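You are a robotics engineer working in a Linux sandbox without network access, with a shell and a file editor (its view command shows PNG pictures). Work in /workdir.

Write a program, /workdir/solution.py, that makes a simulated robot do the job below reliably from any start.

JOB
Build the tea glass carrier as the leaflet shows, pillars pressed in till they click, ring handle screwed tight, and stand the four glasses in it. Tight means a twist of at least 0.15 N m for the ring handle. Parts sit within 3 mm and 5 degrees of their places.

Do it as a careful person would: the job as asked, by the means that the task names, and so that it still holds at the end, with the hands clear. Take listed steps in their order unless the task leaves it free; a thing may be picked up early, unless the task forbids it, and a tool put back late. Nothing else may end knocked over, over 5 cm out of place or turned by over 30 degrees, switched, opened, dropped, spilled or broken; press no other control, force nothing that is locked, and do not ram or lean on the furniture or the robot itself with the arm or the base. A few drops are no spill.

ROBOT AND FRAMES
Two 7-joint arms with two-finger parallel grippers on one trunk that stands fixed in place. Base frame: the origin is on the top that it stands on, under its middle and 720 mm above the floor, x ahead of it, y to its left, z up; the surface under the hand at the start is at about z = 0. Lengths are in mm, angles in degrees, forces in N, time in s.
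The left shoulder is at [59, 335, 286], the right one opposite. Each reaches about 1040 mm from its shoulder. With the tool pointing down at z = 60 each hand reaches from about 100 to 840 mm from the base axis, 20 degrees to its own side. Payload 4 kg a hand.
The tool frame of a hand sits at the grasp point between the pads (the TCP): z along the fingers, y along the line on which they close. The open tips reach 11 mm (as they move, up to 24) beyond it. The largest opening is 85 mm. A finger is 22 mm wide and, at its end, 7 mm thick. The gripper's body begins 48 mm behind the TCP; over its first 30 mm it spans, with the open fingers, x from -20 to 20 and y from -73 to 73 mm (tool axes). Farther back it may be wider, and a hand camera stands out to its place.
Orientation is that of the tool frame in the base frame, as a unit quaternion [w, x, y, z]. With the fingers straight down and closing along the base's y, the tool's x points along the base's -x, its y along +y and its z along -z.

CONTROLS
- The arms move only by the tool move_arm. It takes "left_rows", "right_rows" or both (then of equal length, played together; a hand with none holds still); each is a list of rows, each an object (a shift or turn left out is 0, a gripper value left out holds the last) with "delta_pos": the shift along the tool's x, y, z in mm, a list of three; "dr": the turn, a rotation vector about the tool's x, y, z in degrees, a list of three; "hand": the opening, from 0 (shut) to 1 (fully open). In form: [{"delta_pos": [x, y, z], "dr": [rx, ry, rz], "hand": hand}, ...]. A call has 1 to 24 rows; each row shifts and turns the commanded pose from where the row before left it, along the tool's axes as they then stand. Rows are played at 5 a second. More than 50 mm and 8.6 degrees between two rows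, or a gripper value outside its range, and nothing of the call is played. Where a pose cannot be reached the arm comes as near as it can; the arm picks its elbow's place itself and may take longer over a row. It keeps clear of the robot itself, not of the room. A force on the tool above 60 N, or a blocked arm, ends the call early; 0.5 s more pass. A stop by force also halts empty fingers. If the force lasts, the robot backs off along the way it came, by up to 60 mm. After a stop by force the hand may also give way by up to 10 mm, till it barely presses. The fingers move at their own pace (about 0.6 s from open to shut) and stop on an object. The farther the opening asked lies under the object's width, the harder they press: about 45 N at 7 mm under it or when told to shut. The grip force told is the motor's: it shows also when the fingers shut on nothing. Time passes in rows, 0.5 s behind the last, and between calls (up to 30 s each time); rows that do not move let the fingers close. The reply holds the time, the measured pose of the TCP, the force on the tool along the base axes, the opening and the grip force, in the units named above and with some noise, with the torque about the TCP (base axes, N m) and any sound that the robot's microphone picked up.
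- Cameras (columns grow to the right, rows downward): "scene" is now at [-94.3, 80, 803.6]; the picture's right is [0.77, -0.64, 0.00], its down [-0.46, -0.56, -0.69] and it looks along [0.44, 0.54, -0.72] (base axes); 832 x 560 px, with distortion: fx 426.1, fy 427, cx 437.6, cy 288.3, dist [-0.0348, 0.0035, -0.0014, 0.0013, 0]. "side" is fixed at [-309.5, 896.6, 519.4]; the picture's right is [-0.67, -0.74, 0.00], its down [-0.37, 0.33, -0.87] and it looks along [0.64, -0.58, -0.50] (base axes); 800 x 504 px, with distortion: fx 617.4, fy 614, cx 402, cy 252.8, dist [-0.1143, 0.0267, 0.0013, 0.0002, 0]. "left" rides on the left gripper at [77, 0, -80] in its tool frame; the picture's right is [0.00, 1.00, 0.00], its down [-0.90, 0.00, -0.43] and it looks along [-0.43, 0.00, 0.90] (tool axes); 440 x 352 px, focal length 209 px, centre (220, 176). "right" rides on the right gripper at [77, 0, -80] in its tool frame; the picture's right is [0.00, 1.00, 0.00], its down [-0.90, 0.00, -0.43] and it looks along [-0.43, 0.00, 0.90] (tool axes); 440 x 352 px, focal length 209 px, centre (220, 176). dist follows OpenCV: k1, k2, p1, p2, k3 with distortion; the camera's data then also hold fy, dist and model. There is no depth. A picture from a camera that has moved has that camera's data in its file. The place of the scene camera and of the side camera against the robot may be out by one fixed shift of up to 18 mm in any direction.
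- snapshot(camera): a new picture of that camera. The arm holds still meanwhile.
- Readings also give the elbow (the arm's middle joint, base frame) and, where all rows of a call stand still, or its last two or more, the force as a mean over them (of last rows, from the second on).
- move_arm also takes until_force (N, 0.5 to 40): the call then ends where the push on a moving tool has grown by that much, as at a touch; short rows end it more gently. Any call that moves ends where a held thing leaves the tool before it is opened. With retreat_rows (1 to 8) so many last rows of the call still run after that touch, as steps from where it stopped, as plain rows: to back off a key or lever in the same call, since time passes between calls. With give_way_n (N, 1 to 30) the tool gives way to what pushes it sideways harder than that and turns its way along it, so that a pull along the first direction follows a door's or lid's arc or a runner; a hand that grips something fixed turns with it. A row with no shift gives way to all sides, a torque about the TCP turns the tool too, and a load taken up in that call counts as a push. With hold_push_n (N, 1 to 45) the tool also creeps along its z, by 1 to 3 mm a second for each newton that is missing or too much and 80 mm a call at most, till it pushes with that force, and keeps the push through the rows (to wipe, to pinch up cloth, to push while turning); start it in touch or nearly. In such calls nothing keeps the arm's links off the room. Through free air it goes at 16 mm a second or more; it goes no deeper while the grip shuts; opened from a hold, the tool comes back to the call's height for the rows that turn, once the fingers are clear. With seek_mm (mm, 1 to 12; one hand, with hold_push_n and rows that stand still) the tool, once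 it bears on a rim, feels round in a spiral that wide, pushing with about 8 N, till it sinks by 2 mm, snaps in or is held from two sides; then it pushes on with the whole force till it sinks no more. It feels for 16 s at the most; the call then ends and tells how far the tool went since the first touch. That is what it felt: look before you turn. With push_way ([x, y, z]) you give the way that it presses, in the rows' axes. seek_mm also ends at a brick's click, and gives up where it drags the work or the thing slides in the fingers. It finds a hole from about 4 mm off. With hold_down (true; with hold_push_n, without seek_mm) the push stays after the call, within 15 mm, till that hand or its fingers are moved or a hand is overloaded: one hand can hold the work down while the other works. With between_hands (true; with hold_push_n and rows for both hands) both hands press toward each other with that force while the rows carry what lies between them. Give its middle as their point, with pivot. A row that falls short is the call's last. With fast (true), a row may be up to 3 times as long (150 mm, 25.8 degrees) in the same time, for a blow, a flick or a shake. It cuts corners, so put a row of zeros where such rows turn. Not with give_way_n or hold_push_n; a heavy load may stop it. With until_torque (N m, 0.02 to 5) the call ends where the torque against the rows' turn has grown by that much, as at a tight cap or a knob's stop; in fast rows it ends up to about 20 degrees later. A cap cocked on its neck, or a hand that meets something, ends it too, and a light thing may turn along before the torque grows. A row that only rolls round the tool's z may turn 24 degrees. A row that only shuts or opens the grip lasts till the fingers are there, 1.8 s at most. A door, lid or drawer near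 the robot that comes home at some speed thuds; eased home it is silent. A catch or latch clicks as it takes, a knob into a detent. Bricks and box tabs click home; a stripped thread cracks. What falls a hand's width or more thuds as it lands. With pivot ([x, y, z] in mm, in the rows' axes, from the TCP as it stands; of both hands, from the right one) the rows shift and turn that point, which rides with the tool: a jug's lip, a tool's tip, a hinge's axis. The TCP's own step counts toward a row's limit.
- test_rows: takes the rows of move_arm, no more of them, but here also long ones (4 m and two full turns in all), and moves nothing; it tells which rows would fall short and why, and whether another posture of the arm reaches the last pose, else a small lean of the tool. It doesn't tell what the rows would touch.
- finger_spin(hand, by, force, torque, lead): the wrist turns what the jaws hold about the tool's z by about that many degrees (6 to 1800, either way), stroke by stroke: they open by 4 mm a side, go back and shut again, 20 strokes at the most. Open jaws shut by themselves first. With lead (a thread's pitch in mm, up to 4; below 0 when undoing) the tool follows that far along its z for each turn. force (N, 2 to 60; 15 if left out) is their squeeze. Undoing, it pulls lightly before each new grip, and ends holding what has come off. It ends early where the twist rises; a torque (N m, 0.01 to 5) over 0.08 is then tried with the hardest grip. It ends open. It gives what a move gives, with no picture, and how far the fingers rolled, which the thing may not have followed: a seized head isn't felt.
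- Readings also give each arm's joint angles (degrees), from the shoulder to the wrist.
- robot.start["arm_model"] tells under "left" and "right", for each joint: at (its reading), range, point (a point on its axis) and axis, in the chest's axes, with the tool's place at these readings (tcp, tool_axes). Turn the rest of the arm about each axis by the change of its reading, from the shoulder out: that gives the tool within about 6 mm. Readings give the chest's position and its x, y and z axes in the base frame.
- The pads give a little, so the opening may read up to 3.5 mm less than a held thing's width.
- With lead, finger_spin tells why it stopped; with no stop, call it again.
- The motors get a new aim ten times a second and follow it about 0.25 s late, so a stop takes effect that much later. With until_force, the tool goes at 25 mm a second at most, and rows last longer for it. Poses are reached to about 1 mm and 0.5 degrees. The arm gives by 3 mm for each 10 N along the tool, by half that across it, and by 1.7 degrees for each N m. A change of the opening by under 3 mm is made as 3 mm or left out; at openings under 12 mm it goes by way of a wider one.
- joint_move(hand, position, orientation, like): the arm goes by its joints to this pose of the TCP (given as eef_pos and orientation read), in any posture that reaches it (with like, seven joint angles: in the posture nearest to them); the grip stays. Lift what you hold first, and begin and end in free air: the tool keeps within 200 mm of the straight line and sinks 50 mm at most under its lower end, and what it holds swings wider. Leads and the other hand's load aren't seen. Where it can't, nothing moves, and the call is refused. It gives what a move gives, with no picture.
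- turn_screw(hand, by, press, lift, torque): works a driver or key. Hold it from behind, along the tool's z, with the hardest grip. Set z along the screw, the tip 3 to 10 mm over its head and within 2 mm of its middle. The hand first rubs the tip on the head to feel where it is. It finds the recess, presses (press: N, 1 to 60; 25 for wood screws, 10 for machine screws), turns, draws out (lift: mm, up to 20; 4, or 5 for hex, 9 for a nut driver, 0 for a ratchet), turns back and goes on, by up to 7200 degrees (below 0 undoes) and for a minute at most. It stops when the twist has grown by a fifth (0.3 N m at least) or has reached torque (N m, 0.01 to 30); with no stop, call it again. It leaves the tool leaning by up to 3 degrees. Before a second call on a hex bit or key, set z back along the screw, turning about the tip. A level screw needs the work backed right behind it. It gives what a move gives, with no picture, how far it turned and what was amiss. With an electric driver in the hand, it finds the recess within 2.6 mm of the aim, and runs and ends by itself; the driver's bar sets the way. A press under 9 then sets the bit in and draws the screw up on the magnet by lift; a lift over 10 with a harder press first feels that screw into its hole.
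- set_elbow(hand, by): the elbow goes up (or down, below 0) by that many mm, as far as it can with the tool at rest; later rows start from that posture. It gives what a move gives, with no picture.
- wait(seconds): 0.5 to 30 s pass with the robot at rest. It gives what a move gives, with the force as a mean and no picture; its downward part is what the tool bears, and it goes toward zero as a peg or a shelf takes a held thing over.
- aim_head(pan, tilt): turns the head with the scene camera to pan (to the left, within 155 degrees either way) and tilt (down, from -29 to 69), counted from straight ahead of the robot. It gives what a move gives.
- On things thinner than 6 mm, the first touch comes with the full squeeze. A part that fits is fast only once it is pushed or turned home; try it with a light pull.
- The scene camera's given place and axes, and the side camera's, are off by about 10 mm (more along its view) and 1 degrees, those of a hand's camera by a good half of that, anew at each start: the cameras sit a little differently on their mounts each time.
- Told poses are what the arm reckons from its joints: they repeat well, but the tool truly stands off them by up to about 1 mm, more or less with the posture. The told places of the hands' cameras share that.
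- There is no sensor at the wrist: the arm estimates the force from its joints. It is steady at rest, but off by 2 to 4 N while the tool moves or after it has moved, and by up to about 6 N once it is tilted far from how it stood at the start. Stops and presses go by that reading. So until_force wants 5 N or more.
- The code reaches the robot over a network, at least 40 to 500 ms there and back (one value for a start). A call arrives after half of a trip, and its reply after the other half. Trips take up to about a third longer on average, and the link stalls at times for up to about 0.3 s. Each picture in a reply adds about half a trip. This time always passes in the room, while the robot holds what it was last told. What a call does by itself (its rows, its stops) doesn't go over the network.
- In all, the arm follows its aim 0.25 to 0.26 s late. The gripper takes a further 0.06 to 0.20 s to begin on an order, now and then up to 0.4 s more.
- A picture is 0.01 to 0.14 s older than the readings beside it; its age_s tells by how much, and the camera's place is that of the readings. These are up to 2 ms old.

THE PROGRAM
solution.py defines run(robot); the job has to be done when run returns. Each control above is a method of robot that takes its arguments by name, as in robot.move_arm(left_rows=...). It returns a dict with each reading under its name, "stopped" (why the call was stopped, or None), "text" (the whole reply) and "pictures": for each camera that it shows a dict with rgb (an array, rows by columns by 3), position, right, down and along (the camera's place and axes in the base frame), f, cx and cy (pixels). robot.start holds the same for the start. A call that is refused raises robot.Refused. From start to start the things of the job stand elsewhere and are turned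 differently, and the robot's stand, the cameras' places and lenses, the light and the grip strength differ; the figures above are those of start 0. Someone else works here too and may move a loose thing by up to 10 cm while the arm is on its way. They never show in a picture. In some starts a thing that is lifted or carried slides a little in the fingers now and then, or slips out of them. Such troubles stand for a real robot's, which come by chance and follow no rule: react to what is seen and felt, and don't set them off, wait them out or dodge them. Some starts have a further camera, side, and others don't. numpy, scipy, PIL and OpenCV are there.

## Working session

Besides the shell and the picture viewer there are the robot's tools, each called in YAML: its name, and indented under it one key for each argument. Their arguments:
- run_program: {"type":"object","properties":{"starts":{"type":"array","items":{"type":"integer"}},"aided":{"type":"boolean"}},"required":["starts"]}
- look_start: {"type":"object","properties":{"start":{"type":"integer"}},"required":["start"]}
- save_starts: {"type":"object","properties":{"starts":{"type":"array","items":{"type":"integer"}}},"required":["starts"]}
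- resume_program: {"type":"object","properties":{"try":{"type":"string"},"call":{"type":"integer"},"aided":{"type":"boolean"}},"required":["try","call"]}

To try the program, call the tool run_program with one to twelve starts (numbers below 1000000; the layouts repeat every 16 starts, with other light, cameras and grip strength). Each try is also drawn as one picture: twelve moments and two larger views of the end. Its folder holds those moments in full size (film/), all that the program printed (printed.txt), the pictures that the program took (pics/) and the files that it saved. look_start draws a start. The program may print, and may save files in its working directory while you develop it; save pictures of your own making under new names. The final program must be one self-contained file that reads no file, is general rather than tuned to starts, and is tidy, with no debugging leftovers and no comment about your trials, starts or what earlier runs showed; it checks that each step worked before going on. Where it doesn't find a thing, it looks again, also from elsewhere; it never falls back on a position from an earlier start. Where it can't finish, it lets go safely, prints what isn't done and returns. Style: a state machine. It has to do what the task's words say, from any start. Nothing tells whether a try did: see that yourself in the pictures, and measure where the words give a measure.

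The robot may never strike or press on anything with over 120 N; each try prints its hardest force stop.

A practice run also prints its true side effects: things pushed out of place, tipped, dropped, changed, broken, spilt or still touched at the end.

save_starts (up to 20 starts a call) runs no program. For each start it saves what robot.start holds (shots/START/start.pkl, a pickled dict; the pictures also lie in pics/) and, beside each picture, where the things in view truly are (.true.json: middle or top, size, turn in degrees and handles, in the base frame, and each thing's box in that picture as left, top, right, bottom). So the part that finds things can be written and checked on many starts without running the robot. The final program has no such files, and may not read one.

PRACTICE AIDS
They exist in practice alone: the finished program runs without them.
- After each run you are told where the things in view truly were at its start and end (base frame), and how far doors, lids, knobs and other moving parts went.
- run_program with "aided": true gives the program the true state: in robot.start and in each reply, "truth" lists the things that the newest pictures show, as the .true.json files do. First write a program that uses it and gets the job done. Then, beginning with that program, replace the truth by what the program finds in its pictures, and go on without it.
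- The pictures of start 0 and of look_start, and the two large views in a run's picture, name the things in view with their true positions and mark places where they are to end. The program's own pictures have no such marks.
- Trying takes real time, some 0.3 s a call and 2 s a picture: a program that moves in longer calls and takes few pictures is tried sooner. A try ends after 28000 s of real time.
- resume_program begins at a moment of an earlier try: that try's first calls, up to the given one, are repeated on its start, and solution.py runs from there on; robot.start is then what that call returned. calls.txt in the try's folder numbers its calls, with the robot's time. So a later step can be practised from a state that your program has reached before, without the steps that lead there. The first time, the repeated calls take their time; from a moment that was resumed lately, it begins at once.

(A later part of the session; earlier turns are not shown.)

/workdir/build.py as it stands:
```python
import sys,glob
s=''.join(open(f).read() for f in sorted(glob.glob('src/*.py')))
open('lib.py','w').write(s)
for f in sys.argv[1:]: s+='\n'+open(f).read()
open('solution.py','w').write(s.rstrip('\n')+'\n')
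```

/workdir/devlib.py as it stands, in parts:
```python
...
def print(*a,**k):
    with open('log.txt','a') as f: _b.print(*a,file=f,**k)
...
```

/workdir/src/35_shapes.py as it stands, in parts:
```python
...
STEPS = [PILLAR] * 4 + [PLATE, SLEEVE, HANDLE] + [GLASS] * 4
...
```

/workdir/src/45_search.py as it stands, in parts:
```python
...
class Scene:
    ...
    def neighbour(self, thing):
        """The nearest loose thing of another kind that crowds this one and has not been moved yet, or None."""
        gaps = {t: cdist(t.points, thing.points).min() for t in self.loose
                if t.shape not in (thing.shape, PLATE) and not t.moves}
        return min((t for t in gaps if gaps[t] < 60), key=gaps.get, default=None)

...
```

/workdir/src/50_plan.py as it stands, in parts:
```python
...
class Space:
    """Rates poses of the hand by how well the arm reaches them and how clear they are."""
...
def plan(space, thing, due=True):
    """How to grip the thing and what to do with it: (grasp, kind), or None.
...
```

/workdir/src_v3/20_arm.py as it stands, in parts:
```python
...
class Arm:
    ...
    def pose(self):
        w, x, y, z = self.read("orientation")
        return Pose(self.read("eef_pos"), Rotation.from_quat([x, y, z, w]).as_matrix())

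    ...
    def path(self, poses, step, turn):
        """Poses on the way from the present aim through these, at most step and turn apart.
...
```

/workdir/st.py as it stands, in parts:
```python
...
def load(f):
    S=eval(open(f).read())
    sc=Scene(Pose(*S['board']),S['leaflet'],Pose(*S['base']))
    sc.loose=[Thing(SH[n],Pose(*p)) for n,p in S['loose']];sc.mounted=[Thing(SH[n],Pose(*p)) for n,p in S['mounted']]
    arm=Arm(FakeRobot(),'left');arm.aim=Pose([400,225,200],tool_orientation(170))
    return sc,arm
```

```bash
cd /workdir && cat src/45_search.py src/50_plan.py
```

```text
def nearest_views(views, point, count=5):
    showing = [v for v in views if v.sees(point + 30 * SIDES).mean() > 0.4]
    return sorted(showing, key=lambda v: norm(v.pose.p - point))[:count]


def shows_colour(views, shape, points):
    """For each point, the share of the views in which the shape's colour shows near it."""
    grown = np.ones((15, 15), np.uint8)
    shown = sum(v.sample(cv2.dilate(v.mask(shape.measure) * v.free(), grown), points) for v in views)
    return shown / (sum(v.sample(v.free(), points) for v in views) + 0.5)


def rim_shows(views, pose):
    """The share of a glass's rim that shows as a thin dark line, which the edge of an empty hole does not."""
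    shown = seen = 0
    for view in views:
        pixels = view.project(pose(GLASS.radius * circle(36) + GLASS.half * UP))
        normals = unit(np.roll(pixels, 1, 0) - np.roll(pixels, -1, 0))[:, ::-1] * [1, -1]
        profile = sample(view.measure("clear"), pixels[:, None] + np.linspace(-4, 4, 17)[:, None] * normals[:, None])
        depth = (np.minimum(profile[:, :-10], profile[:, 10:]) - profile[:, 5:-5]).max(1)
        free = sample(view.free(), pixels) > 0.99
        shown, seen = shown + (free & (depth > 6)).sum(), seen + free.sum()
    return shown / (seen + 4)


def best_guesses(views, shape, rests, places):
    """Tries the resting poses at all these places; yields (score, pose) for the best of each patch."""
    patches = np.floor((places - places.min(0)) / 90).astype(int) @ [1, 100, 0]
    for patch in np.unique(patches):
        here = places[patches == patch]
        middle = here.mean(0)
        near = nearest_views(views, middle + 25 * UP)
        for rest in rests if len(near) > 1 else ():
            scores = agreement(near, shape, rest.shifted(middle), here - middle, 1.6)
            for _ in range(4 if shape is PILLAR else 2):
                best = here[scores.argmax()]
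                yield scores.max(), rest.shifted(best)
                scores[np.linalg.norm(here - best, axis=1) < 2 * shape.radius] = -1


# ---------------------------------------------------------------------------------------------
# What is known of the scene
# ---------------------------------------------------------------------------------------------

class Thing:
    def __init__(self, shape, pose, score=1.0):
        self.shape, self.pose, self.score = shape, pose, score
        self.moves = 0              # how often the hand has set it down

    @property
    def points(self):
        return self.pose(self.shape.skin)

    @property
    def upright(self):
        return self.pose.tilt < 12 or self.shape is PLATE

    @property
    def frame(self):
        """The axes against which grasps are given; a fallen thing's top lies toward their x."""
        if self.upright:
            return self.pose.R
        if self.shape is HANDLE:
            across = self.pose.R[:, 1] * np.sign(self.pose.R[:, 1] @ np.cross(UP, self.pose.axis))
            return np.c_[unit(np.cross(across, UP)), across, unit(np.cross(np.cross(across, UP), across))]
        return spin(heading(self.pose.axis))


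class Scene:
    def __init__(self, board, leaflet, base):
        self.board, self.leaflet, self.base = board, leaflet, base
        self.loose = []
        self.mounted = []           # things with their poses in the base's frame

    def things(self):
        return (self.loose + [Thing(BASE, self.base)] +
                [Thing(t.shape, self.base * t.pose) for t in self.mounted])

    def floor(self, points):
        """The height of the board or the table under these points."""
        return BOARD_HEIGHT * within(self.board.inverse()(points), BOARD_HALF)

    def level(self, points):
        """The height of whatever a thing would rest on at these points."""
        local, z = self.board.inverse()(points), self.floor(points)
        for middle, half, height in [RACK] + RAILS:
            z = np.where(within(local - [*middle, 0], half), BOARD_HEIGHT + height, z)
        for thing in self.things():
            if thing.shape in (BASE, PLATE):
                z = np.where(within(thing.pose.inverse()(points), SQUARE), np.maximum(z, round(thing.pose.p[2])), z)
        return z

    def before_leaflet(self, points):
        """How far these points are in front of the leaflet's face."""
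        x, y, z = np.moveaxis(self.board.inverse()(points), -1, 0)
        lean = np.radians(LEAFLET_LEAN)
        front = (self.leaflet - x) * np.cos(lean) + (z + BOARD_HEIGHT) * np.sin(lean)
        return np.maximum(front, abs(y) - LEAFLET_HALF_WIDTH)

    def obstacles(self, without=None):
        leaflet = Pose([self.leaflet, 0, -BOARD_HEIGHT], rotation([0, LEAFLET_LEAN - 90, 0]))
        ledges = np.vstack([rectangle_edge(BOARD_HALF, 70)[:, 0]] + [block_points(*block, 8) for block in [RACK] + RAILS])
        fixed = [ledges - 1.5 * UP,         # the fingertips may skim over these
                 leaflet(rectangle_points((LEAFLET_LENGTH / 2, LEAFLET_HALF_WIDTH), 11) + [LEAFLET_LENGTH / 2, 0, 0])]
        fixed += [block_points(*block, 17) - BOARD_HEIGHT * UP for block in TEA_THINGS]
        return np.vstack([self.board(np.vstack(fixed))] + [t.points for t in self.things() if t is not without])

    def seats(self, shape, step=15):
        """The free places of this part, as poses in the base's frame."""
        places = {PILLAR: SOCKET_OFFSET * SIDES + (PILLAR.half - PIN_LENGTH) * UP, PLATE: [PLATE_LEVEL * UP],
                  SLEEVE: [(PLATE_LEVEL + SLEEVE.half) * UP], HANDLE: [(SLEEVE_LEVEL + HANDLE.half) * UP],
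                  GLASS: SEAT_OFFSET * CORNERS + GLASS.half * UP}[shape]
        taken = [t.pose.p for t in self.mounted if t.shape is shape]
        return [Pose(p, spin(yaw)) for p in places if all(norm(p - q) > 20 for q in taken)
                for yaw in range(0, 360, max(step, 90) if shape is PLATE else step)]

    def missing(self, shape):
        """How many things of this shape are not accounted for."""
        return STEPS.count(shape) - sum(t.shape is shape for t in self.loose + self.mounted)

    def neighbour(self, thing):
        """The nearest loose thing of another kind that crowds this one and has not been moved yet, or None."""
        gaps = {t: cdist(t.points, thing.points).min() for t in self.loose
                if t.shape not in (thing.shape, PLATE) and not t.moves}
        return min((t for t in gaps if gaps[t] < 60), key=gaps.get, default=None)

    def refit_base(self, views):
        """Measures the carrier's place again, by the plate where that is on; returns whether it is there."""
        shapes = [t.shape for t in self.mounted]
        marks = [(BASE, 0)] * (PLATE not in shapes) + [(PLATE, PLATE_LEVEL)] * (shapes.count(PILLAR) == 4)
        for shape, level in marks:
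            above = [self.base(t.points) for t in self.mounted if t.pose.p[2] > level or t.shape is GLASS]
            sighting = fit_pose([v.past(above) for v in views], shape, self.base.raised(level), LEVEL, (6, 3, 2))
            print('base', sighting.pose.p, '%.2f sup %.2f n %d' % (sighting.pose.yaw, sighting.support, sighting.seen))  # DEV
            if sighting.support > 0.45:
                self.base = sighting.pose.raised(-level)
                return True
        return False

    def locate_base(self, view):
        """Finds the carrier, also where it has been moved; returns whether it did."""
        if self.refit_base([view]):
            return True
        known = self.base
        shape, level = (PLATE, PLATE_LEVEL) if any(t.shape is PLATE for t in self.mounted) else (BASE, 0)
        for floor in (BOARD_HEIGHT, 0):
            _, top = spot(view, shape, floor + BASE_HEIGHT + level)
            self.base = Pose(top.p - level * UP, spin(known.yaw + wrapped(4 * (top.yaw - known.yaw)) / 4))
            if self.refit_base([view]):
                return True
        self.base = known
        return False

    def seated(self, views, shape, seats, within_mm=3.0):
        """The part, in the base's frame, if the pictures show it in one of these seats."""
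        near = nearest_views(views, self.base(seats[0].p))
        if not near:
            return None
        seat = max(seats, key=lambda seat: agreement_at(near, shape, self.base * seat))
        pose = self.base * seat
        seen = fit_pose(near, shape, pose, (1, 1, within_mm / 2, 1.5, 1.5, 6)).pose
        print('seated?', shape.name, len(near), seen.p - pose.p, 'tilt %.1f score %.2f' % (seen.tilt, agreement_at(near, shape, seen)))  # DEV
        shows = rim_shows(near, seen) > 0.33 if shape is GLASS else agreement_at(near, shape, seen) > 0.2
        if shape is GLASS: print('rim %.2f' % rim_shows(near, seen))  # DEV
        if shows and norm(seen.p - pose.p) < within_mm and seen.tilt < 5:
            return Thing(shape, Pose(seat.p, spin(seen.yaw - self.base.yaw)))
        return None

    def review(self, views):
        """Strikes off the glasses that the pictures no longer show in the carrier."""
        self.mounted = [t for t in self.mounted if t.shape is not GLASS or self.seated(views, GLASS, [t.pose])]

    def fits_in(self, thing):
        """Whether a thing could really rest like this."""
        shape, points = thing.shape, thing.points
        above = points[:, 2] - self.level(points)
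        if np.percentile(above, 8) < (-12 if shape is PILLAR and thing.upright else -4) or above.min() > 5:
            return False
        if 15 < thing.pose.tilt < 65 and cdist(points[points[:, 2] > thing.pose.p[2]], self.obstacles()).min() > 12:
            return False
        local = self.board.inverse()(points)
        if shape is GLASS and any(within(local - [*middle, 0], half).mean() > 0.3 for middle, half, _ in TEA_THINGS):
            return False
        if shape is PILLAR and thing.upright and cdist([thing.pose.p[:2]], self.base(SOCKET_OFFSET * SIDES)[:, :2]).min() < 6:
            return False
        others = self.things()
        return (self.before_leaflet(points).min() > -7 and
                sum(shape.contains(thing.pose.inverse()(t.points), 2.5).sum() for t in others) < 12 and
                not any(t.shape is shape and norm(t.pose.p - thing.pose.p) < 1.6 * shape.radius for t in others))

    def find_plate(self, views):
        """Adds the plate to the loose things, however it lies."""
        best = Sighting(None, 0.4, 0)
        for view, z in itertools.product(sorted(views, key=lambda v: -v.mask("teal").sum())[:4:3] + views[:1], (22, 70)):
            guess = spot(view, PLATE, z)[1]
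            if len(near := nearest_views(views, guess.p, 8)) > 1 and self.before_leaflet(guess.p) > 30:
                sighting = fit_pose(near, PLATE, guess, (10, 10, 15, 10, 10, 6), (14, 10, 6, 4, 3, 2))
                best = max(best, sighting, key=lambda s: s.support)
        if best.pose:
            flat = Pose(best.pose.p, spin(best.pose.yaw))
            flat = flat.at_height(self.level(flat(PLATE.skin)).max() + PLATE_THICKNESS)
            print('plate', best.pose.p, '%.1f %.2f' % (best.pose.tilt, best.support), flat.p)  # DEV
            self.loose.append(Thing(PLATE, flat if best.pose.tilt < 1.5 and norm(flat.p - best.pose.p) < 2 else best.pose))

    def search(self, views):
        """Looks in the pictures for all that is not accounted for, first for what shows clearly."""
        if self.missing(PLATE):
            self.find_plate(views)
        for sure, shape in itertools.product((True, False), (PILLAR, SLEEVE, HANDLE, GLASS)):
            if self.missing(shape):
                self.find(views, shape, SURE_SCORE if sure else shape.least_score)

    def past_lookalikes(self, views, shape):
        """The views, with the known things of this shape's colour blanked out."""
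        known = [t.points for t in self.things() if t.shape.measure == shape.measure != "clear"]
        return [v.past(known) for v in views] if known else views

    def find(self, views, shape, least):
        """Adds the missing things of this shape to the loose ones, as far as the pictures bear them out."""
        grid = level_grid(self.board.p, 340, 3.5 if shape is GLASS else 2.5, 0).reshape(-1, 3)
        grid = grid[(self.before_leaflet(grid) > -5) & within(self.board.inverse()(grid), np.add(BOARD_HALF, 130))]
        levels = self.level(grid + np.vstack([0 * UP, shape.half / 2 * SIDES])[:, None])
        candidates = []
        for tilts in shape.tilts:
            guesses, rest = [], self.past_lookalikes(views, shape)
            for level in np.unique(levels):
                places = grid[(levels == level).any(0)] + level * UP
                if shape is PILLAR and tilts == (0,) and level == BOARD_HEIGHT + RACK[2]:
                    places = np.vstack([places, places - PIN_LENGTH * UP])
                if shape is not GLASS:
                    places = places[shows_colour(rest, shape, places + shape.half * UP * (0.4 if tilts[0] else 1)) > 0.4]
                if len(places):
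                    guesses += best_guesses(rest, shape, shape.rests(tilts), places)
            candidates += self.fit_guesses(rest, shape, guesses)
            bar = least if tilts is shape.tilts[-1] else SURE_SCORE
            for thing in sorted(candidates, key=lambda t: -t.score):
                if self.missing(shape) and thing.score > bar and self.fits_in(thing):
                    near = self.past_lookalikes(nearest_views(views, thing.pose.p), shape)
                    if agreement_at(near, shape, thing.pose) > shape.least_score:
                        self.loose.append(thing)
            if not self.missing(shape):
                break

    def fit_guesses(self, views, shape, guesses):
        """The things that the best of these guesses give when they are fitted to the pictures."""
        tried, fitted = [], []
        for score, pose in sorted(guesses, key=lambda guess: -guess[0]):
            if score < 0.45 * shape.least_score or len(tried) == 10 * self.missing(shape) + 10:
                break
            if sum(norm(pose.p - p) < 1.5 * shape.radius for p in tried) < 4 and self.before_leaflet(pose.p) > 0:
                tried.append(pose.p)
                near = nearest_views(views, pose.p)
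                if len(near) > 1:
                    sighting = fit_pose(near, shape, pose, LEVEL if pose.tilt < 1 else LOOSE)
                    fitted.append(Thing(shape, sighting.pose, agreement_at(near, shape, sighting.pose)))
        return fitted


# ---------------------------------------------------------------------------------------------
# Planning
# ---------------------------------------------------------------------------------------------

FINGERTIPS = slice(0, 4)            # rows of hand_boxes()
NO_WAY = 100.0
FIRST_ROLL = -120.0                 # of the wrist, as the ring handle is set on the rod


def box_gaps(boxes, points):
    """The distance of each box from the nearest of the points."""
    points = points[(points > boxes.min((0, 1)) - 25).all(1) & (points < boxes.max((0, 1)) + 25).all(1)]
    outside = np.maximum(np.maximum(boxes[:, :1] - points, points - boxes[:, 1:]), 0)
    return np.sqrt((outside ** 2).sum(2).min(1, initial=25.0 ** 2))


def cheapest(options, limit=16.0):
    """The cost and the result of the best of the options (least cost, function for the further cost, result)."""
    best = (NO_WAY, None)
    for least, further, result in sorted(options, key=lambda option: option[0]):
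        if least >= limit - 0.2:
            break
        if (cost := least + further()) < limit:
            limit, best = cost, (cost, result)
    return best


class Space:
    """Rates poses of the hand by how well the arm reaches them and how clear they are."""

    chance = np.random.default_rng(0)

    def __init__(self, arm, scene, variety, without=None):
        self.arm, self.scene = arm, scene
        self.variety = variety          # a random share of each rating, so that a retry goes another way
        self.points = np.vstack([scene.obstacles(without), arm.column])

    def room(self, tool, opening, held=None):
        """The hand's clearance, up to 25; what the fingertips have counts for more than the rest."""
        boxes = hand_boxes(opening)
        if held:
            boxes = np.vstack([boxes, [[held.points.min(0), held.points.max(0)]]])
        corners = tool(box_corners(boxes))
        gaps, height = box_gaps(boxes, tool.inverse()(self.points)), (corners[..., 2] - self.scene.floor(corners)).min(1)
        gaps[FINGERTIPS] *= 2.5
        height[FINGERTIPS] *= 20
        return min(gaps.min(), height.min())

    def cost(self, tool, opening):
        strain = self.arm.strain(tool)
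        if strain > 1.2 or (room := self.room(tool, opening)) < 3:
            return NO_WAY
        return 1.5 * strain ** 2 + 3 * (max(0.0, 22 - room) / 18) ** 2

    def effort(self, tool):
        aim = self.arm.aim
        return (abs(self.arm.roll(tool) - self.arm.roll(aim)) / 400 + norm(tool.p - aim.p) / 1000 +
                self.variety * self.chance.random())

    def free_spots(self, radius, count=8):
        """Places on the bare board with this much room around them, well apart from each other."""
        spots = self.scene.board(rectangle_points(np.subtract(BOARD_HALF, radius), 12))
        gaps = cdist(spots[:, :2], self.points[self.points[:, 2] > BOARD_HEIGHT + 3, :2]).min(1)
        chosen = []
        for k in np.argsort(-gaps):
            if gaps[k] > radius + 8 and len(chosen) < count and all(norm(spots[k] - s) > 45 for s in chosen):
                chosen.append(spots[k])
        return chosen


class Grasp(namedtuple("Grasp", "station width depth yaw lean bank play", defaults=[0, 26])):
    """Where a thing is gripped (a point in its frame), its width there, how far from the fingertips
    that point lies on the pads, the hand's yaw against the thing, its lean in the pads' plane, how
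    far it is banked round a lying thing, and how much wider than the thing the fingers open."""

    @property
    def opening(self):
        return min(MAX_OPENING, self.width + self.play)

    @property
    def release(self):
        return max(self.opening - 6, self.width + 9)

    def tool(self, thing, scene):
        """The pose of the hand, raised as far as the fingertips need to stay off the ground."""
        R = thing.frame @ rotation([self.bank, 0, 0]) @ tool_orientation(self.yaw) @ rotation([0, self.lean, 0])
        tool = Pose(thing.pose(self.station) - (fingertip(self.width) - self.depth) * R[:, 2], R)
        tips = tool(swept_tips(self.width, self.opening)) + 2 * CORNERS[:, None]
        ground = scene.floor(tips) if thing.shape is PLATE else scene.level(tips)
        rise = max(0.0, (ground + 1.2 - tips[..., 2]).max())
        level = unit(R[:, 0] * [1, 1, 0])
        shifts = sorted(np.linspace(-rise, rise, 11), key=abs)
        return max((tool.shifted(rise * UP + shift * level) for shift in shifts),
                   key=lambda pose: round(min(6.0, self.bite(thing, pose)), 1))

    def bite(self, thing, tool):
        """How far inside the pads' edges the station lies."""
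        x, _, z = tool.inverse()(thing.pose(self.station))
        return min(11 - abs(x), fingertip(self.width) - z)


def mounting_grasps(shape, most_lean=30):
    """Grasps of an upright thing from which it can be put in its place."""
    if shape is PLATE:
        return [Grasp(SEAT_OFFSET * side - 3 * UP, 33.5, 7.0, heading(side) + 180, lean)
                for side in SIDES for lean in (0, -8, 8, -16, 16)]
    station, width, depth = {PILLAR: (12, 14, 10.5), SLEEVE: (13, 22, 12), HANDLE: (-22, 26, 5.5),
                             GLASS: (32, 54, 12)}[shape]
    yaws, leans = ((90, 270), (0,)) if shape is HANDLE else (range(0, 360, 15), range(-most_lean, most_lean + 1, 10))
    return [Grasp(station * UP, width, depth, yaw, lean) for yaw in yaws for lean in leans]


def righting_grasps(thing):
    """Grasps of a fallen thing that come from its top's side, so that it can be stood up."""
    station, width, depth = {PILLAR: (10, 14, 8), SLEEVE: (10, 22, 10), HANDLE: (Handle.RING_Z, 45, 8),
                             GLASS: (14, 50, 14)}[thing.shape]
    return [Grasp(station * UP, width, depth, yaw, sign * lean) for yaw, sign in ((0, 1), (180, -1))
            for lean in range(-10, 56, 5) if 20 <= thing.pose.tilt - lean <= 65]


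def shifting_grasps(thing):
    """Grasps of a fallen thing by which it can be laid down somewhere better."""
    station, width, depth = {PILLAR: (0, 14, 8), SLEEVE: (0, 22, 12), HANDLE: (-26, 26, 10), GLASS: (0, 48, 14)}[thing.shape]
    return [Grasp(station * UP, width, depth, yaw, lean, bank, 18) for yaw in (0, 180) for lean in range(-50, 51, 10)
            for bank in range(-28, 29, 7)]


def tight_grasps(thing):
    """More such grasps, for where there is little room: barely open, off the middle, or end to end."""
    shape = thing.shape
    stations = {PILLAR: ((-12, 14), (0, 14), (14, 14)), SLEEVE: ((-14, 22), (0, 22), (14, 22)),
                HANDLE: ((-28, 26), (-21, 26), (Handle.RING_Z, 45)), GLASS: ((-22, 44), (0, 48), (20, 51))}[shape]
    grasps = [Grasp(station * UP, width, 14 if shape is GLASS else 8, yaw, lean, bank, 10) for station, width in stations
              for yaw in (0, 180) for lean in range(-45, 46, 15) for bank in range(-30, 31, 10)
              if not (bank and station == Handle.RING_Z)]
    if shape in (PILLAR, SLEEVE) and abs(thing.pose.tilt - 90) < 6:
        grasps += [Grasp(0 * UP, 2 * shape.half, 8, yaw, lean, 0, 12) for yaw in (90, 270) for lean in range(-40, 41, 10)]
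    return grasps


def tool_for(pose, hold):
    """The pose of the hand that takes a thing, held like this, to this pose; a lying one may stay rolled."""
    if pose.tilt > 45:
        across = unit(np.cross(hold.axis, UP))
        hold = Pose(hold.p, np.c_[np.cross(across, hold.axis), across, hold.axis])
        pose = Pose(pose.p, spin(heading(pose.axis)) @ rotation([0, pose.tilt, 0]))
    return pose * hold.inverse()


class Kind(Enum):
    MOUNT = "put it in its place"
    STAND = "stand it on its foot"
    LAY = "lay it down where it can be stood up from"


def pick_cost(space, thing, grasp):
    tool = grasp.tool(thing, space.scene)
    bite = grasp.bite(thing, tool)
    if bite < 2.5:
        return NO_WAY
    return space.cost(tool, grasp.opening) + (max(0.0, 6 - bite) / 2.5) ** 2


class Errand:
    """Rates the places to which a part of this shape can be taken."""

    def __init__(self, space, shape, kind):
        self.space, self.shape, self.kind = space, shape, kind
        if kind is Kind.MOUNT:
            self.goals = [space.scene.base * seat for seat in space.scene.seats(shape)]
        elif shape is PLATE or shape is PILLAR and kind is Kind.STAND:
            self.goals = []
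        elif kind is Kind.STAND:
            self.goals = [shape.resting(0, yaw).shifted(spot) for spot in space.free_spots(shape.radius + 12)
                          for yaw in range(0, 360, 20)]
        else:
            self.goals = [shape.resting(shape.tilts[-1][0], yaw).shifted(spot)
                          for spot in space.free_spots(shape.half + 8) for yaw in range(0, 360, 30)]
        self.next_pick = cache(self.next_pick)

    def next_pick(self, goal):
        """The cost of taking the part up again from this goal."""
        thing = Thing(self.shape, goal)
        if self.kind is Kind.MOUNT:
            return 0.0
        if self.kind is Kind.STAND:
            grasps = [g for g in mounting_grasps(self.shape) if g.lean == 0 and g.yaw % 90 == 0]
        else:
            grasps = [g for g in righting_grasps(thing) if g.lean in (-40, 45, 50)]
        return min(pick_cost(self.space, thing, grasp) for grasp in grasps)

    def reachable_goal(self, hold, opening):
        """The best goal that the arm can reach from where it is, or None."""
        arm = self.space.arm
        for _ in range(8):
            _, goal = self.best_goal(hold, opening)
            if not goal:
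                break
            tool = tool_for(goal, hold)
            if arm.flipped or arm.can_reach(*(pose.at_height(max(200, arm.aim.p[2])) for pose in (arm.aim, tool)), tool):
                return goal
            print('goal out of reach', goal.p)  # DEV
            self.goals.remove(goal)
        return None

    def best_goal(self, hold, opening):
        """The cost and the pose of the best goal for a part that has the pose hold in the hand."""
        space, options = self.space, []

        def further(goal, tool):
            cost = space.cost(tool, opening)
            return cost if cost >= NO_WAY else cost + self.next_pick(goal)

        for goal in self.goals:
            tool = tool_for(goal, hold)
            least = space.effort(tool) / 2 + min(NO_WAY, space.arm.strain(tool) ** 4)
            if self.shape is HANDLE and self.kind is Kind.MOUNT:
                least += abs(space.arm.roll(tool) - FIRST_ROLL) / 15
            options.append((least, partial(further, goal, tool), goal))
        return cheapest(options)


def plan(space, thing, due=True):
    """How to grip the thing and what to do with it: (grasp, kind), or None.

    A thing that is hard to get at, or that is not due but in the way, is taken to a better spot.
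    """
    if thing.upright:
        direct, detour = (Kind.MOUNT, mounting_grasps(thing.shape)), (Kind.STAND, mounting_grasps(thing.shape, 40))
        last_resort = (Kind.STAND, [grasp._replace(play=10) for grasp in detour[1]])
    else:
        direct = (Kind.MOUNT if thing.shape is PILLAR else Kind.STAND, righting_grasps(thing))
        detour, last_resort = (Kind.LAY, shifting_grasps(thing)), (Kind.LAY, tight_grasps(thing))
    for (kind, grasps), limit in ((direct, 7 + 5 * thing.moves), (detour, 16), (direct, 16), (last_resort, 16)):
        if kind is Kind.MOUNT and not due:
            continue
        errand, options = Errand(Space(space.arm, space.scene, space.variety, thing), thing.shape, kind), []
        for grasp in grasps:
            tool = grasp.tool(thing, space.scene)
            least = pick_cost(space, thing, grasp) + space.effort(tool) + 6 * abs(tool.R[2, 1])
            least += abs(grasp.lean) / 15 if thing.upright or kind is Kind.LAY else 0
            goal = partial(errand.best_goal, tool.inverse() * thing.pose, grasp.opening)
            options.append((least, cache(lambda goal=goal: goal()[0]), grasp))
        for _ in range(16):
            total, grasp = cheapest(options, limit)
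            print(kind.name, 'cost', total)  # DEV
            if not grasp:
                break
            tool = grasp.tool(thing, space.scene)
            if space.arm.can_reach(tool.at_height(max(200, space.arm.aim.p[2])), tool):
                return grasp, kind
            options = [option for option in options if option[2] is not grasp]
    return None
```

```bash
cd /workdir && cat src/60_hand.py; cat st.py sim2.py vw.py mkresume.py moved.py lg.sh
```

```text
# ---------------------------------------------------------------------------------------------
# Skills of the working hand
# ---------------------------------------------------------------------------------------------

# How far above its seat a part first meets the carrier, and how far above it may rest once it is in.
ENTRY = {PILLAR: (PIN_LENGTH, 4.5), PLATE: (ROD_HEIGHT - PLATE_LEVEL + PLATE_THICKNESS, 2.5),
         SLEEVE: (ROD_HEIGHT - PLATE_LEVEL, 4.0), HANDLE: (ROD_HEIGHT - SLEEVE_LEVEL, 6.8), GLASS: (PLATE_LEVEL, 5.0)}
HOLD_DOWN = 22.0                    # the push, in N, that keeps the carrier from turning with the ring handle
TIGHT = 0.45                        # the twist, in N m, that has to be read; the reading may be 0.3 too high


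class Hand:
    SIGHT = unit([-0.33, 0, 1])         # in the tool frame: toward the part of the picture above the fingers

    def __init__(self, arm, camera, scene):
        self.arm, self.camera, self.scene = arm, camera, scene
        self.held = None                # a thing with its pose in the tool frame
        self.grasp = None
        self.firm_hold = None           # that pose, as it was when the thing last moved in the fingers
        self.variety = 0.0

    def space(self):
        return Space(self.arm, self.scene, self.variety)

    def holds(self):
        return bool(self.held) and self.arm.read("grip_force") > 8 and self.arm.opening > self.grasp.width - 8

    def travel(self, goal, opening=None):
        """Goes up, over and down to the goal, as low as the things on the way allow."""
        arm, space = self.arm, self.space()
        if arm.flipped:
            arm.unwind(self.scene.board([20, 0, 400]))
        here, width = arm.aim, max(opening or 0, arm.opening)
        lowest = max(here.p[2], goal.p[2])
        for height in np.arange(lowest, max(lowest + 1, 340), 15):
            way = [here.at_height(height), goal.at_height(height)]
            over = [p for p in arm.path(way, 25, 12) if p.p[2] > height - 0.1]
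            if max(map(arm.strain, over)) > 1.2 > arm.strain(upright := Pose(
                    over[len(over) // 2].p, tool_orientation(tool_angles(over[len(over) // 2].R)[2]))):
                way.insert(1, upright)
                over = [p for p in arm.path(way, 25, 12) if p.p[2] > height - 0.1]
            if all(space.room(p, width, self.held) > 18 for p in over):
                break
        if height > here.p[2] + 1:
            arm.move(way[0], step=30)
        arm.move(*way[1:], goal, step=30 if self.held else 45, opening=opening)
        arm.raise_elbow()

    def look(self):
        """A picture in which what the hand holds counts as hiding the scene."""
        view = self.camera.look()
        return view, view.past([view.tool(self.held.points)] if self.held else [])

    def look_at(self, target, distance, count, taken=()):
        """Takes so many pictures of the target, each from a side that the others do not show."""
        views, space = [], self.space()
        for _ in range(count):
            options = []
            for yaw, side, lean in itertools.product(range(0, 360, 30), (-20, 0, 20), (-30, -15, 0, 15, 30, 45)):
                R = tool_orientation(yaw) @ rotation([side, lean, 0])
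                sight = R @ self.SIGHT
                tool = Pose(target - distance * sight - R @ CAMERA_PLACE, R)
                novelty = min([angle_between(sight, target - v.pose.p) for v in [*taken, *views]] + [40])
                least = (40 - novelty) / 15 + max(0.0, angle_between(sight, -UP) - 22) / 10 + space.effort(tool)
                options.append((least, partial(space.cost, tool, MAX_OPENING), tool))
            for _ in range(4):
                _, tool = cheapest(options)
                if tool and self.arm.can_reach(tool):
                    with suppress(OutOfReach):
                        self.travel(tool, MAX_OPENING)
                    views.append(self.camera.look())
                    break
                options = [option for option in options if option[2] is not tool]
        return views

    def refit(self, thing, views):
        """Measures a loose thing again in these pictures; the newest of them has to show it."""
        shape = thing.shape
        if not views:
            raise Setback(f"the {shape.name} cannot be looked at")
        guesses = [thing.pose] + [thing.pose * Pose(R=FINGERS_DOWN)] * (shape is PILLAR and not thing.upright)
        sighting = max((fit_pose(views, shape, guess, LEVEL if guess.tilt < 1 else LOOSE, (7, 4, 3, 2, 2))
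                        for guess in guesses), key=lambda s: s.support)
        score = agreement_at(views[-1:], shape, sighting.pose)
        print('refit', thing.shape.name, sighting.pose.p, 'd', sighting.pose.p - thing.pose.p, 'tilt %.1f sup %.2f n %d score %.2f' % (sighting.pose.tilt, sighting.support, sighting.seen, score))  # DEV
        if score < 0.7 * shape.least_score:
            raise Setback(f"the {shape.name} is not where it was")
        points = sighting.pose(shape.skin)
        thing.pose = sighting.pose.raised(max(0.0, self.scene.floor(points).min() - points[:, 2].min()))

    def pick(self, thing, grasp, views):
        """Comes down on the thing, keeping it in sight, grips it and lifts it."""
        arm, self.grasp = self.arm, grasp

        def hover(height):
            return grasp.tool(thing, self.scene).at_height(thing.points[:, 2].max() + height)

        self.travel(hover(70), MAX_OPENING)
        views = views + [self.camera.look()]
        self.refit(thing, views)
        arm.move(hover(45), hover(27), opening=grasp.opening, step=15)
        self.refit(thing, views + [self.camera.look()])
        arm.settle(hover(27))
        tool = grasp.tool(thing, self.scene)
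        if arm.move(tool, step=5, until_force=9):
            raise Setback(f"the fingers met something on their way to the {thing.shape.name}")
        arm.settle(tool)
        width = arm.grip(grasp.width - (8 if thing.shape is GLASS else 12))
        print('gripped', width, arm.read('grip_force'), arm.read('wrist_force'), arm.pose.p - tool.p)  # DEV
        if not -4.5 < width - grasp.width < 3 or arm.read("grip_force") < 10:
            raise Setback(f"the fingers did not close on the {thing.shape.name}")
        self.scene.loose.remove(thing)
        hold = arm.pose.inverse() * thing.pose
        if thing.shape is not PLATE and abs(hold.axis[1]) < 0.7:
            hold = hold.nudged(np.r_[0, 0, 0, swing(hold.axis, hold.axis * [1, 0, 1])])
        self.held = Thing(thing.shape, hold.shifted([0, -hold(grasp.station)[1], 0]))
        self.firm_hold = self.held.pose
        arm.move(tool.raised(14), step=5)

    def refit_held(self, view):
        """Measures how the held thing sits in the fingers, and returns how far that is from what was thought."""
        held, before = self.held, self.held.points

        def place(x, view):
            return view.tool * self.firm_hold.nudged(x)

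        firm = fit_outlines([view], held.shape, place, (0.3, 0.2, 0.2, 0.2, 0.3, 0.2), (3, 2, 2))
        slid = fit_outlines([view], held.shape, place, (3, 0.3, 4, 0.3, 4, 0.3), (12, 8, 5, 3, 2, 2))
        print('held', held.shape.name, held.pose.p, firm[0], '%.2f' % firm[1], slid[0], '%.2f n %d' % slid[1:], self.arm.opening)  # DEV
        if slid[1] > firm[1] + 0.3:
            held.pose = self.firm_hold = self.firm_hold.nudged(slid[0])
        else:
            held.pose = self.firm_hold.nudged(firm[0])
        return np.linalg.norm(held.points - before, axis=1).max()

    def let_go(self, opening=None):
        self.arm.release(opening or self.grasp.release)
        self.held = None

    def withdraw(self):
        """Lifts the open hand straight out from among the things."""
        self.arm.rise(self.arm.aim.p[2] + 20, step=10)
        self.arm.rise(self.arm.aim.p[2] + 55, step=20)

    def lower(self, tool, force=7):
        """Goes down to this pose or to the first touch, and returns how far short of it the hand is."""
        self.arm.move(tool.raised(-2.5), step=4, until_force=force)
        print('lower', self.arm.pose.p - tool.p, self.arm.read('wrist_force'), self.arm.reply['stopped'], self.arm.reply['text'].split('heard')[1:])  # DEV
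        return self.arm.pose.p[2] - tool.p[2]

    def set_down(self, pose):
        """Puts the held thing down at this pose."""
        shape = self.held.shape
        self.travel(tool_for(pose, self.held.pose).raised(22))
        for _ in range(3):
            moved = self.refit_held(self.camera.look())
            self.arm.move(tool_for(pose, self.held.pose).raised(16))
            if moved < 2:
                break
        if self.lower(tool_for(pose, self.held.pose).raised(-3)) > 12:
            raise Setback(f"the {shape.name} met something on its way down")
        self.let_go()
        self.withdraw()

    def insert(self, seat):
        """Lines the held part up over its seat, by sight, and lowers it in."""
        shape, arm, scene = self.held.shape, self.arm, self.scene
        entry, slack = ENTRY[shape]

        def tool(height):
            return tool_for(scene.base * seat, self.held.pose).raised(height)

        self.travel(tool(entry + (20 if shape is GLASS else 45)))
        views = []
        while len(views) < 2 or (moved > 1.2 and len(views) < 5):
            view, beyond = self.look()
            views.append(beyond)
            moved = self.refit_held(view)
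            if not scene.refit_base(views):
                raise Setback("the carrier is not where it was")
            if self.space().room(tool(0), self.grasp.release) < 1:
                raise Setback(f"the {shape.name} has slid too far in the fingers")
            arm.move(tool(entry + 8), step=12)
        for aside in np.outer((0, 2.5, -2.5), unit(tool(0).R[:, 0] * [1, 1, 0])):
            arm.settle(tool(entry + 4).shifted(aside), 0.3)
            goal = tool(0).shifted(aside)
            if (short := self.lower(goal)) > slack:
                arm.push(11, [{}] * 4)
                print('eased', arm.pose.p - goal.p)  # DEV
                short, before = arm.pose.p[2] - goal.p[2], short
                if slack < short < before - 2:
                    short = self.lower(goal)
            if short < slack:
                return
            arm.move(arm.aim.at_height(max(arm.aim.p[2], tool(entry + 4).p[2]) + 6), step=6)
        raise Setback(f"the {shape.name} does not go in")

    def press(self, depths, since):
        """Pushes down in stages until there has been a click since the given count; returns whether so."""
        arm = self.arm
        for depth in depths:
            if arm.clicks == since:
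                arm.move(arm.aim.raised(-depth), step=1.5, until_force=32)
                print('press', arm.pose.p, arm.read('wrist_force'), arm.reply['stopped'], arm.reply['text'].split('heard')[1:])  # DEV
        return arm.clicks > since

    def twist(self, angle, push):
        """Turns what the fingers hold to the right while pushing down; returns whether it has come tight."""
        arm, count = self.arm, int(np.ceil(angle / 10))
        reply = arm.push(push, [{}] * 3 + [{"dr": [0, 0, angle / count]}] * count, until_torque=TIGHT)
        print('twist', arm.pose.p, arm.read('wrist_force'), arm.read('moment'), arm.opening, round(arm.roll(arm.pose)), (reply['stopped'] or '')[:50])  # DEV
        if not reply["stopped"] and arm.read("moment")[2] < 0.7 * TIGHT:
            return False
        arm.push(push, [{}, {}, {"dr": [0, 0, 7]}, {}, {}])
        print('proof', arm.pose.p, arm.read('wrist_force'), arm.read('moment'), arm.opening, round(arm.roll(arm.pose)))  # DEV
        return arm.read("moment")[2] > TIGHT


# offline: scenes from recorded states
import pickle,glob,sys,time,numpy as np
import lib
from lib import *
np.set_printoptions(precision=1,suppress=True,linewidth=200)
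SH={s.name:s for s in STEPS}
class FakeRobot:
    Refused=RuntimeError
    def __init__(s): s.start=pickle.load(open('shots/0/start.pkl','rb'))
Arm.can_reach=lambda *a:True
LOG=[];lib.print=lambda *a:LOG.append(a)
def load(f):
    S=eval(open(f).read())
    sc=Scene(Pose(*S['board']),S['leaflet'],Pose(*S['base']))
    sc.loose=[Thing(SH[n],Pose(*p)) for n,p in S['loose']];sc.mounted=[Thing(SH[n],Pose(*p)) for n,p in S['mounted']]
    arm=Arm(FakeRobot(),'left');arm.aim=Pose([400,225,200],tool_orientation(170))
    return sc,arm
from st import *
def go(f,verbose=2):
    sc,arm=load(f);out=[]
    left=STEPS[len(sc.mounted):]
    for sh in left:
        c=[t for t in sc.loose if t.shape is sh]
        if not c: out.append('missing '+sh.name);continue
        th=sorted(c,key=lambda t:(not t.upright,-t.pose.p[0]))[0]
        for k in range(4):
            t=time.time();p=plan(Space(arm,sc,0),th)
            if not p: out.append('NO PLAN %s %s'%(sh.name,th.pose.p));break
            g,kind=p;tool=g.tool(th,sc);hold=tool.inverse()*th.pose;c=LOG[-1][2];sc.loose.remove(th);goal=Errand(Space(arm,sc,0),sh,kind).best_goal(hold,g.opening)[1];sc.loose.append(th);t2=tool_for(goal,hold)
            if c>verbose or kind!=Kind.MOUNT or time.time()-t>4: out.append('%s %s (%d,%d) c%.1f lean %d bank %d bite %.1f -> (%d,%d) %.0fs'%(sh.name[:5],kind.name,*th.pose.p[:2],c,g.lean,g.bank,g.bite(th,tool),*goal.p[:2],time.time()-t))
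            th.pose=goal;th.moves+=1
            if kind==Kind.MOUNT:break
        sc.loose.remove(th);sc.mounted.append(Thing(sh,sc.base.inverse()*th.pose))
    return f+'\n   '+'\n   '.join(out)
if __name__=='__main__':
    from multiprocessing import Pool
    for o in Pool(6).imap(go,sorted(f for a in sys.argv[1:] for f in glob.glob(f'runs/{a}*/state00.txt'))): print(o)
import pickle,glob,sys,time,numpy as np
import lib
from lib import *
np.set_printoptions(precision=2,suppress=True,linewidth=200)
def view(f):
    d=pickle.load(open(f,'rb'))
    class C: correction=Pose(*d['corr']);slack=3;gain=d['gain']
    v=View(C,d['pic'],Pose(*d['tool']),d['opening']);v.d=d;v.truth=d['truth'] or [];return v
import sys,subprocess
run,n=sys.argv[1],int(sys.argv[2])
txt=open(f'runs/{run}/state{n:02d}.txt').read();t=eval(txt)['t']
call=[l.split()[0] for l in open(f'runs/{run}/calls.txt') if abs(float(l.split()[1])-t)<0.06][0]
open('t_resume.py','w').write('_S='+txt+'''
def run(robot):
    robot.start.setdefault('arm_model',_S['model'])
    job=Job(robot);SH={s.name:s for s in STEPS}
    job.camera.correction=Pose(*_S['corr']);job.camera.gain=np.array(_S['gain'],np.float32);job.camera.slack=3
    sc=job.scene=Scene(Pose(*_S['board']),_S['leaflet'],Pose(*_S['base']))
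    sc.loose=[Thing(SH[n],Pose(*p)) for n,p in _S['loose']];sc.mounted=[Thing(SH[n],Pose(*p)) for n,p in _S['mounted']]
    job.hand=Hand(job.arm,job.camera,sc)
    job.run(job.choose)
''')
subprocess.run(['python3','build.py','devlib.py','t_resume.py']+sys.argv[3:]);print('call',call)
import pickle,glob,sys,numpy as np
from lib import *
np.set_printoptions(precision=0,suppress=True,linewidth=200)
KIT=('tea glass','brass pillar','ring handle','red sleeve','teal hole plate','paper napkin')
for r in sorted(glob.glob('runs/'+sys.argv[1]+'*')):
    known=[];prev=None
    for f in sorted(glob.glob(r+'/view*.pkl')):
        d=pickle.load(open(f,'rb'))
        for t in d['truth'] or []:
            if t['name'] in KIT: continue
            c=np.array(t['centre'],float)
            m=[k for k in known if k[0]==t['name'] and norm(k[1]-c)<32]
            if not m: known.append([t['name'],c,f[-7:-4],d['t']]);continue
            k=m[0]
            if norm(k[1]-c)>(4.5 if t['name'] in('carrier base','pale parts board') else 1.8):
                print(r[-7:],t['name'],c-k[1],'between v',k[2],k[3],'and v',f[-7:-4],d['t']);k[1]=c
            k[2],k[3]=f[-7:-4],d['t']
#!/bin/sh
d=${1:-$(ls -d runs/* | tail -1)}
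sed 's/stopped in row \([0-9]*\) (left hand): the force on the tool changed by as much as was asked[^[]*/TOUCH\1 /; s/Grasp(station=array//; s/stopped in row \([0-9]*\) (left hand): the torque grew.*/TORQUE\1/' $d/log.txt | grep -v '^== choose' | cut -c1-160
```

```bash
cd /workdir && nproc && python3 build.py devlib.py t_drop.py && time python3 sim2.py 018 2>&1 | tail -70; ls runs | tail -12; ls runs/023_*84* | grep state
```

```text
2
   ring  LAY (512,48) c3.6 lean 0 bank 7 bite 5.0 -> (391,59) 3s
   ring  STAND (391,59) c1.3 lean -40 bank 0 bite 4.6 -> (392,58) 2s
   glass MOUNT (468,379) c1.0 lean -10 bank 0 bite 11.0 -> (467,264) 6s
   glass MOUNT (383,379) c1.1 lean -10 bank 0 bite 11.0 -> (467,184) 5s
   glass MOUNT (298,378) c1.2 lean -10 bank 0 bite 11.0 -> (387,184) 6s
   glass MOUNT (182,397) c2.6 lean -20 bank 0 bite 11.0 -> (387,264) 1s
runs/018_start67/state00.txt
   sleev STAND (537,20) c2.7 lean -25 bank 0 bite 6.4 -> (347,41) 2s
   ring  LAY (410,0) c1.4 lean 0 bank 0 bite 10.0 -> (393,10) 4s
   ring  STAND (393,10) c1.0 lean -40 bank 0 bite 4.6 -> (394,8) 1s
   glass MOUNT (428,293) c1.1 lean -10 bank 0 bite 11.0 -> (468,215) 5s
   glass MOUNT (205,338) c2.1 lean -20 bank 0 bite 11.0 -> (388,135) 1s
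   glass STAND (546,319) c1.1 lean 5 bank 0 bite 11.0 -> (448,11) 1s
   glass MOUNT (448,11) c1.5 lean -10 bank 0 bite 11.0 -> (388,215) 6s
runs/018_start72/state00.txt
   ring  LAY (421,103) c4.9 lean 0 bank 21 bite 4.5 -> (393,59) 3s
   ring  STAND (393,59) c0.9 lean -40 bank 0 bite 4.6 -> (394,58) 1s
   glass MOUNT (499,361) c1.0 lean -10 bank 0 bite 11.0 -> (469,264) 8s
   glass MOUNT (382,395) c1.1 lean -10 bank 0 bite 11.0 -> (469,184) 6s
   glass MOUNT (209,406) c2.1 lean -20 bank 0 bite 11.0 -> (389,264) 1s
runs/018_start73/state00.txt
   ring  LAY (511,9) c4.9 lean 20 bank 14 bite 6.2 -> (348,48) 3s
   ring  STAND (348,48) c1.3 lean -40 bank 0 bite 4.6 -> (394,58) 1s
   glass MOUNT (506,391) c1.0 lean -10 bank 0 bite 11.0 -> (468,265) 8s
   glass MOUNT (382,379) c1.1 lean -10 bank 0 bite 11.0 -> (468,185) 7s
   glass MOUNT (187,365) c2.9 lean -30 bank 0 bite 11.0 -> (388,265) 1s
runs/018_start74/state00.txt
   ring  LAY (402,60) c1.0 lean 0 bank 0 bite 10.0 -> (394,59) 4s
   ring  STAND (394,59) c0.9 lean -40 bank 0 bite 4.6 -> (395,57) 1s
   glass MOUNT (402,367) c1.1 lean -10 bank 0 bite 11.0 -> (469,184) 6s
   glass MOUNT (299,380) c1.2 lean -10 bank 0 bite 11.0 -> (389,184) 6s
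   glass LAY (123,425) c5.9 lean 0 bank 28 bite 8.0 -> (401,389) 3s
   glass STAND (401,389) c0.8 lean -20 bank 0 bite 11.0 -> (449,60) 0s
   glass MOUNT (449,60) c1.4 lean -10 bank 0 bite 11.0 -> (389,264) 6s
runs/018_start75/state00.txt
   ring  LAY (452,-10) c1.5 lean 0 bank 21 bite 10.0 -> (342,9) 3s
   ring  STAND (342,9) c1.1 lean -40 bank 0 bite 4.6 -> (342,7) 1s
   glass MOUNT (340,355) c1.0 lean -10 bank 0 bite 11.0 -> (418,214) 8s
   glass MOUNT (163,329) c2.7 lean -30 bank 0 bite 11.0 -> (338,134) 1s
   glass STAND (499,344) c1.2 lean 5 bank 0 bite 11.0 -> (350,10) 1s
   glass MOUNT (350,10) c1.8 lean -10 bank 0 bite 11.0 -> (338,214) 6s
runs/018_start76/state00.txt
   ring  LAY (395,91) c1.1 lean 0 bank 0 bite 10.0 -> (392,60) 4s
   ring  STAND (392,60) c0.9 lean -40 bank 0 bite 4.6 -> (393,58) 1s
   glass MOUNT (496,344) c1.1 lean -10 bank 0 bite 11.0 -> (468,264) 6s
   glass MOUNT (396,403) c1.1 lean -10 bank 0 bite 11.0 -> (468,184) 7s
   glass MOUNT (312,361) c1.2 lean -10 bank 0 bite 11.0 -> (388,185) 5s
runs/018_start77/state00.txt
   ring  STAND (399,-20) c2.2 lean -40 bank 0 bite 4.8 -> (343,7) 1s
   glass MOUNT (432,321) c1.0 lean -10 bank 0 bite 11.0 -> (418,214) 8s
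   glass MOUNT (333,301) c1.1 lean -10 bank 0 bite 11.0 -> (418,134) 5s
   glass MOUNT (164,329) c6.6 lean -30 bank 0 bite 11.0 -> (338,214) 2s
runs/018_start78/state00.txt
   ring  LAY (526,59) c2.4 lean 0 bank 7 bite 9.0 -> (393,59) 3s
   ring  STAND (393,59) c0.9 lean -40 bank 0 bite 4.6 -> (394,58) 1s
   glass MOUNT (390,359) c1.0 lean -10 bank 0 bite 11.0 -> (468,265) 8s
   glass MOUNT (298,380) c1.2 lean -10 bank 0 bite 11.0 -> (468,185) 6s
   glass STAND (547,378) c1.1 lean 10 bank 0 bite 11.0 -> (449,60) 0s
runs/018_start79/state00.txt
   ring  LAY (483,19) c4.6 lean 20 bank 0 bite 7.1 -> (393,60) 4s
   ring  STAND (393,60) c1.3 lean -40 bank 0 bite 4.6 -> (394,58) 2s
   glass MOUNT (507,340) c1.0 lean -10 bank 0 bite 11.0 -> (469,265) 7s
   glass LAY (130,406) c7.2 lean -30 bank 7 bite 11.0 -> (461,60) 2s
   glass STAND (461,60) c1.1 lean -20 bank 0 bite 11.0 -> (461,61) 0s
runs/018_start91/state00.txt
   ring  LAY (453,-9) c1.6 lean 0 bank 21 bite 10.0 -> (343,9) 3s
   ring  STAND (343,9) c1.1 lean -40 bank 0 bite 4.6 -> (344,8) 1s
   glass MOUNT (340,356) c1.0 lean -10 bank 0 bite 11.0 -> (417,215) 7s
   glass MOUNT (163,330) c2.7 lean -30 bank 0 bite 11.0 -> (337,135) 1s
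   glass STAND (499,345) c1.2 lean 5 bank 0 bite 11.0 -> (351,10) 0s
019_start74
020_start74
021_start73
022_start74
023_start80
023_start81
023_start82
023_start83
023_start84
023_start85
023_start86
023_start87
state00.txt
state01.txt
state02.txt
state03.txt
state03_1.txt
state03_2.txt
state03_3.txt
state03_5.txt
state03_6.txt
state03_7.txt
state03_8.txt
state03_9.txt
real	1m3.425s
user	1m56.441s
sys	0m1.088s
```

```bash
cd /workdir && cat > o20.py <<'EOF'
from st import *
import os
for r in sorted(glob.glob('runs/023_start8[3456]')):
    fs=sorted(glob.glob(r+'/state*_*.txt'),key=os.path.getmtime)
    for f in fs[:4]:
        sc,arm=load(f)
        sh=STEPS[min(len(sc.mounted),10)]
        c=[t for t in sc.loose if t.shape is sh]
        print(f,sh.name,len(c))
        for th in c:
            t=time.time();p=plan(Space(arm,sc,0),th)
            n=sc.neighbour(th)
            print('    ',th.pose.p,round(th.pose.tilt),p and (p[1].name,tuple(p[0])[1:]),n and n.shape.name,'%.0fs'%(time.time()-t))
EOF
python3 o20.py; cat o9.py
```

```text
runs/023_start83/state02_1.txt pillar 1
     [217.3   1.5  40.5] 0 ('MOUNT', (14, 10.5, 120, 0, 0, 26)) None 0s
runs/023_start83/state02_2.txt pillar 0
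runs/023_start83/state02_4.txt pillar 1
     [428.7 111.8  48.5] 0 ('MOUNT', (14, 10.5, 135, 0, 0, 26)) None 0s
runs/023_start83/state01_8.txt pillar 1
     [424.8 128.7  48.5] 0 ('MOUNT', (14, 10.5, 120, 0, 0, 26)) None 0s
runs/023_start84/state03_1.txt pillar 0
runs/023_start84/state03_2.txt pillar 1
     [254.   95.   40.5] 0 ('MOUNT', (14, 10.5, 135, 0, 0, 26)) None 0s
runs/023_start84/state03_3.txt pillar 1
     [252.3  92.7  40.5] 0 ('MOUNT', (14, 10.5, 135, 0, 0, 26)) None 0s
runs/023_start84/state03_5.txt pillar 1
     [417.5 319.1  22.4] 111 None glass 1s
runs/023_start85/state03_1.txt pillar 1
     [315.9 104.1  20.5] 101 ('LAY', (14, 8, 180, -10, 14, 18)) ring handle 1s
runs/023_start85/state03_2.txt pillar 1
     [315.8 104.   20.1] 101 ('LAY', (14, 8, 180, -10, 14, 18)) ring handle 1s
runs/023_start85/state03_3.txt pillar 1
     [423.2  50.1  15.7] 89 ('MOUNT', (14, 8, 0, 50, 0, 26)) ring handle 0s
runs/023_start85/state04_4.txt plate 1
     [249.3 228.3  25. ] 0 ('MOUNT', (33.5, 7.0, 180.0, -8, 0, 26)) glass 0s
runs/023_start86/state00_1.txt pillar 3
     [272.6 101.8  40.5] 0 ('MOUNT', (14, 10.5, 135, 0, 0, 26)) None 0s
     [217.3 156.6  40.5] 0 ('MOUNT', (14, 10.5, 135, -10, 0, 26)) None 0s
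     [216.9 100.5  40.5] 0 ('MOUNT', (14, 10.5, 135, 0, 0, 26)) None 0s
runs/023_start86/state03_2.txt pillar 1
     [403.8 169.2  16.6] 91 ('LAY', (14, 8, 180, -30, 0, 10)) ring handle 1s
runs/023_start86/state03_3.txt pillar 1
     [404.4 168.9  15.2] 93 ('LAY', (14, 8, 180, -30, 0, 10)) ring handle 1s
runs/023_start86/state03_4.txt pillar 0
from st import *
import lib
for f in sorted(glob.glob('runs/018_start73/state06*.txt')):
    sc,arm=load(f)
    t=[t for t in sc.loose if t.shape is HANDLE][0]
    sp=Space(arm,sc,0)
    print(f,t.pose.p,round(t.pose.tilt),'roll',round(np.degrees(np.arcsin(t.frame[2,1]))),'hub',t.pose([0,0,-22]),'board',sc.board.p,round(sc.board.yaw,1),sc.leaflet)
    rows=[]
    for g in shifting_grasps(t):
        tool=g.tool(t,sc);b=g.bite(t,tool)
        rows.append((pick_cost(sp,t,g),g.yaw,g.lean,g.bank,b,arm.strain(tool),sp.room(tool,g.opening),6*abs(tool.R[2,1])))
    rows=np.array(rows)
    print(rows[np.argsort(rows[:,0])][:6])
    if 'state06.txt' in f:
        for r in rows[(rows[:,4]>1.5)&(abs(rows[:,2])<=30)]: print(r)
```

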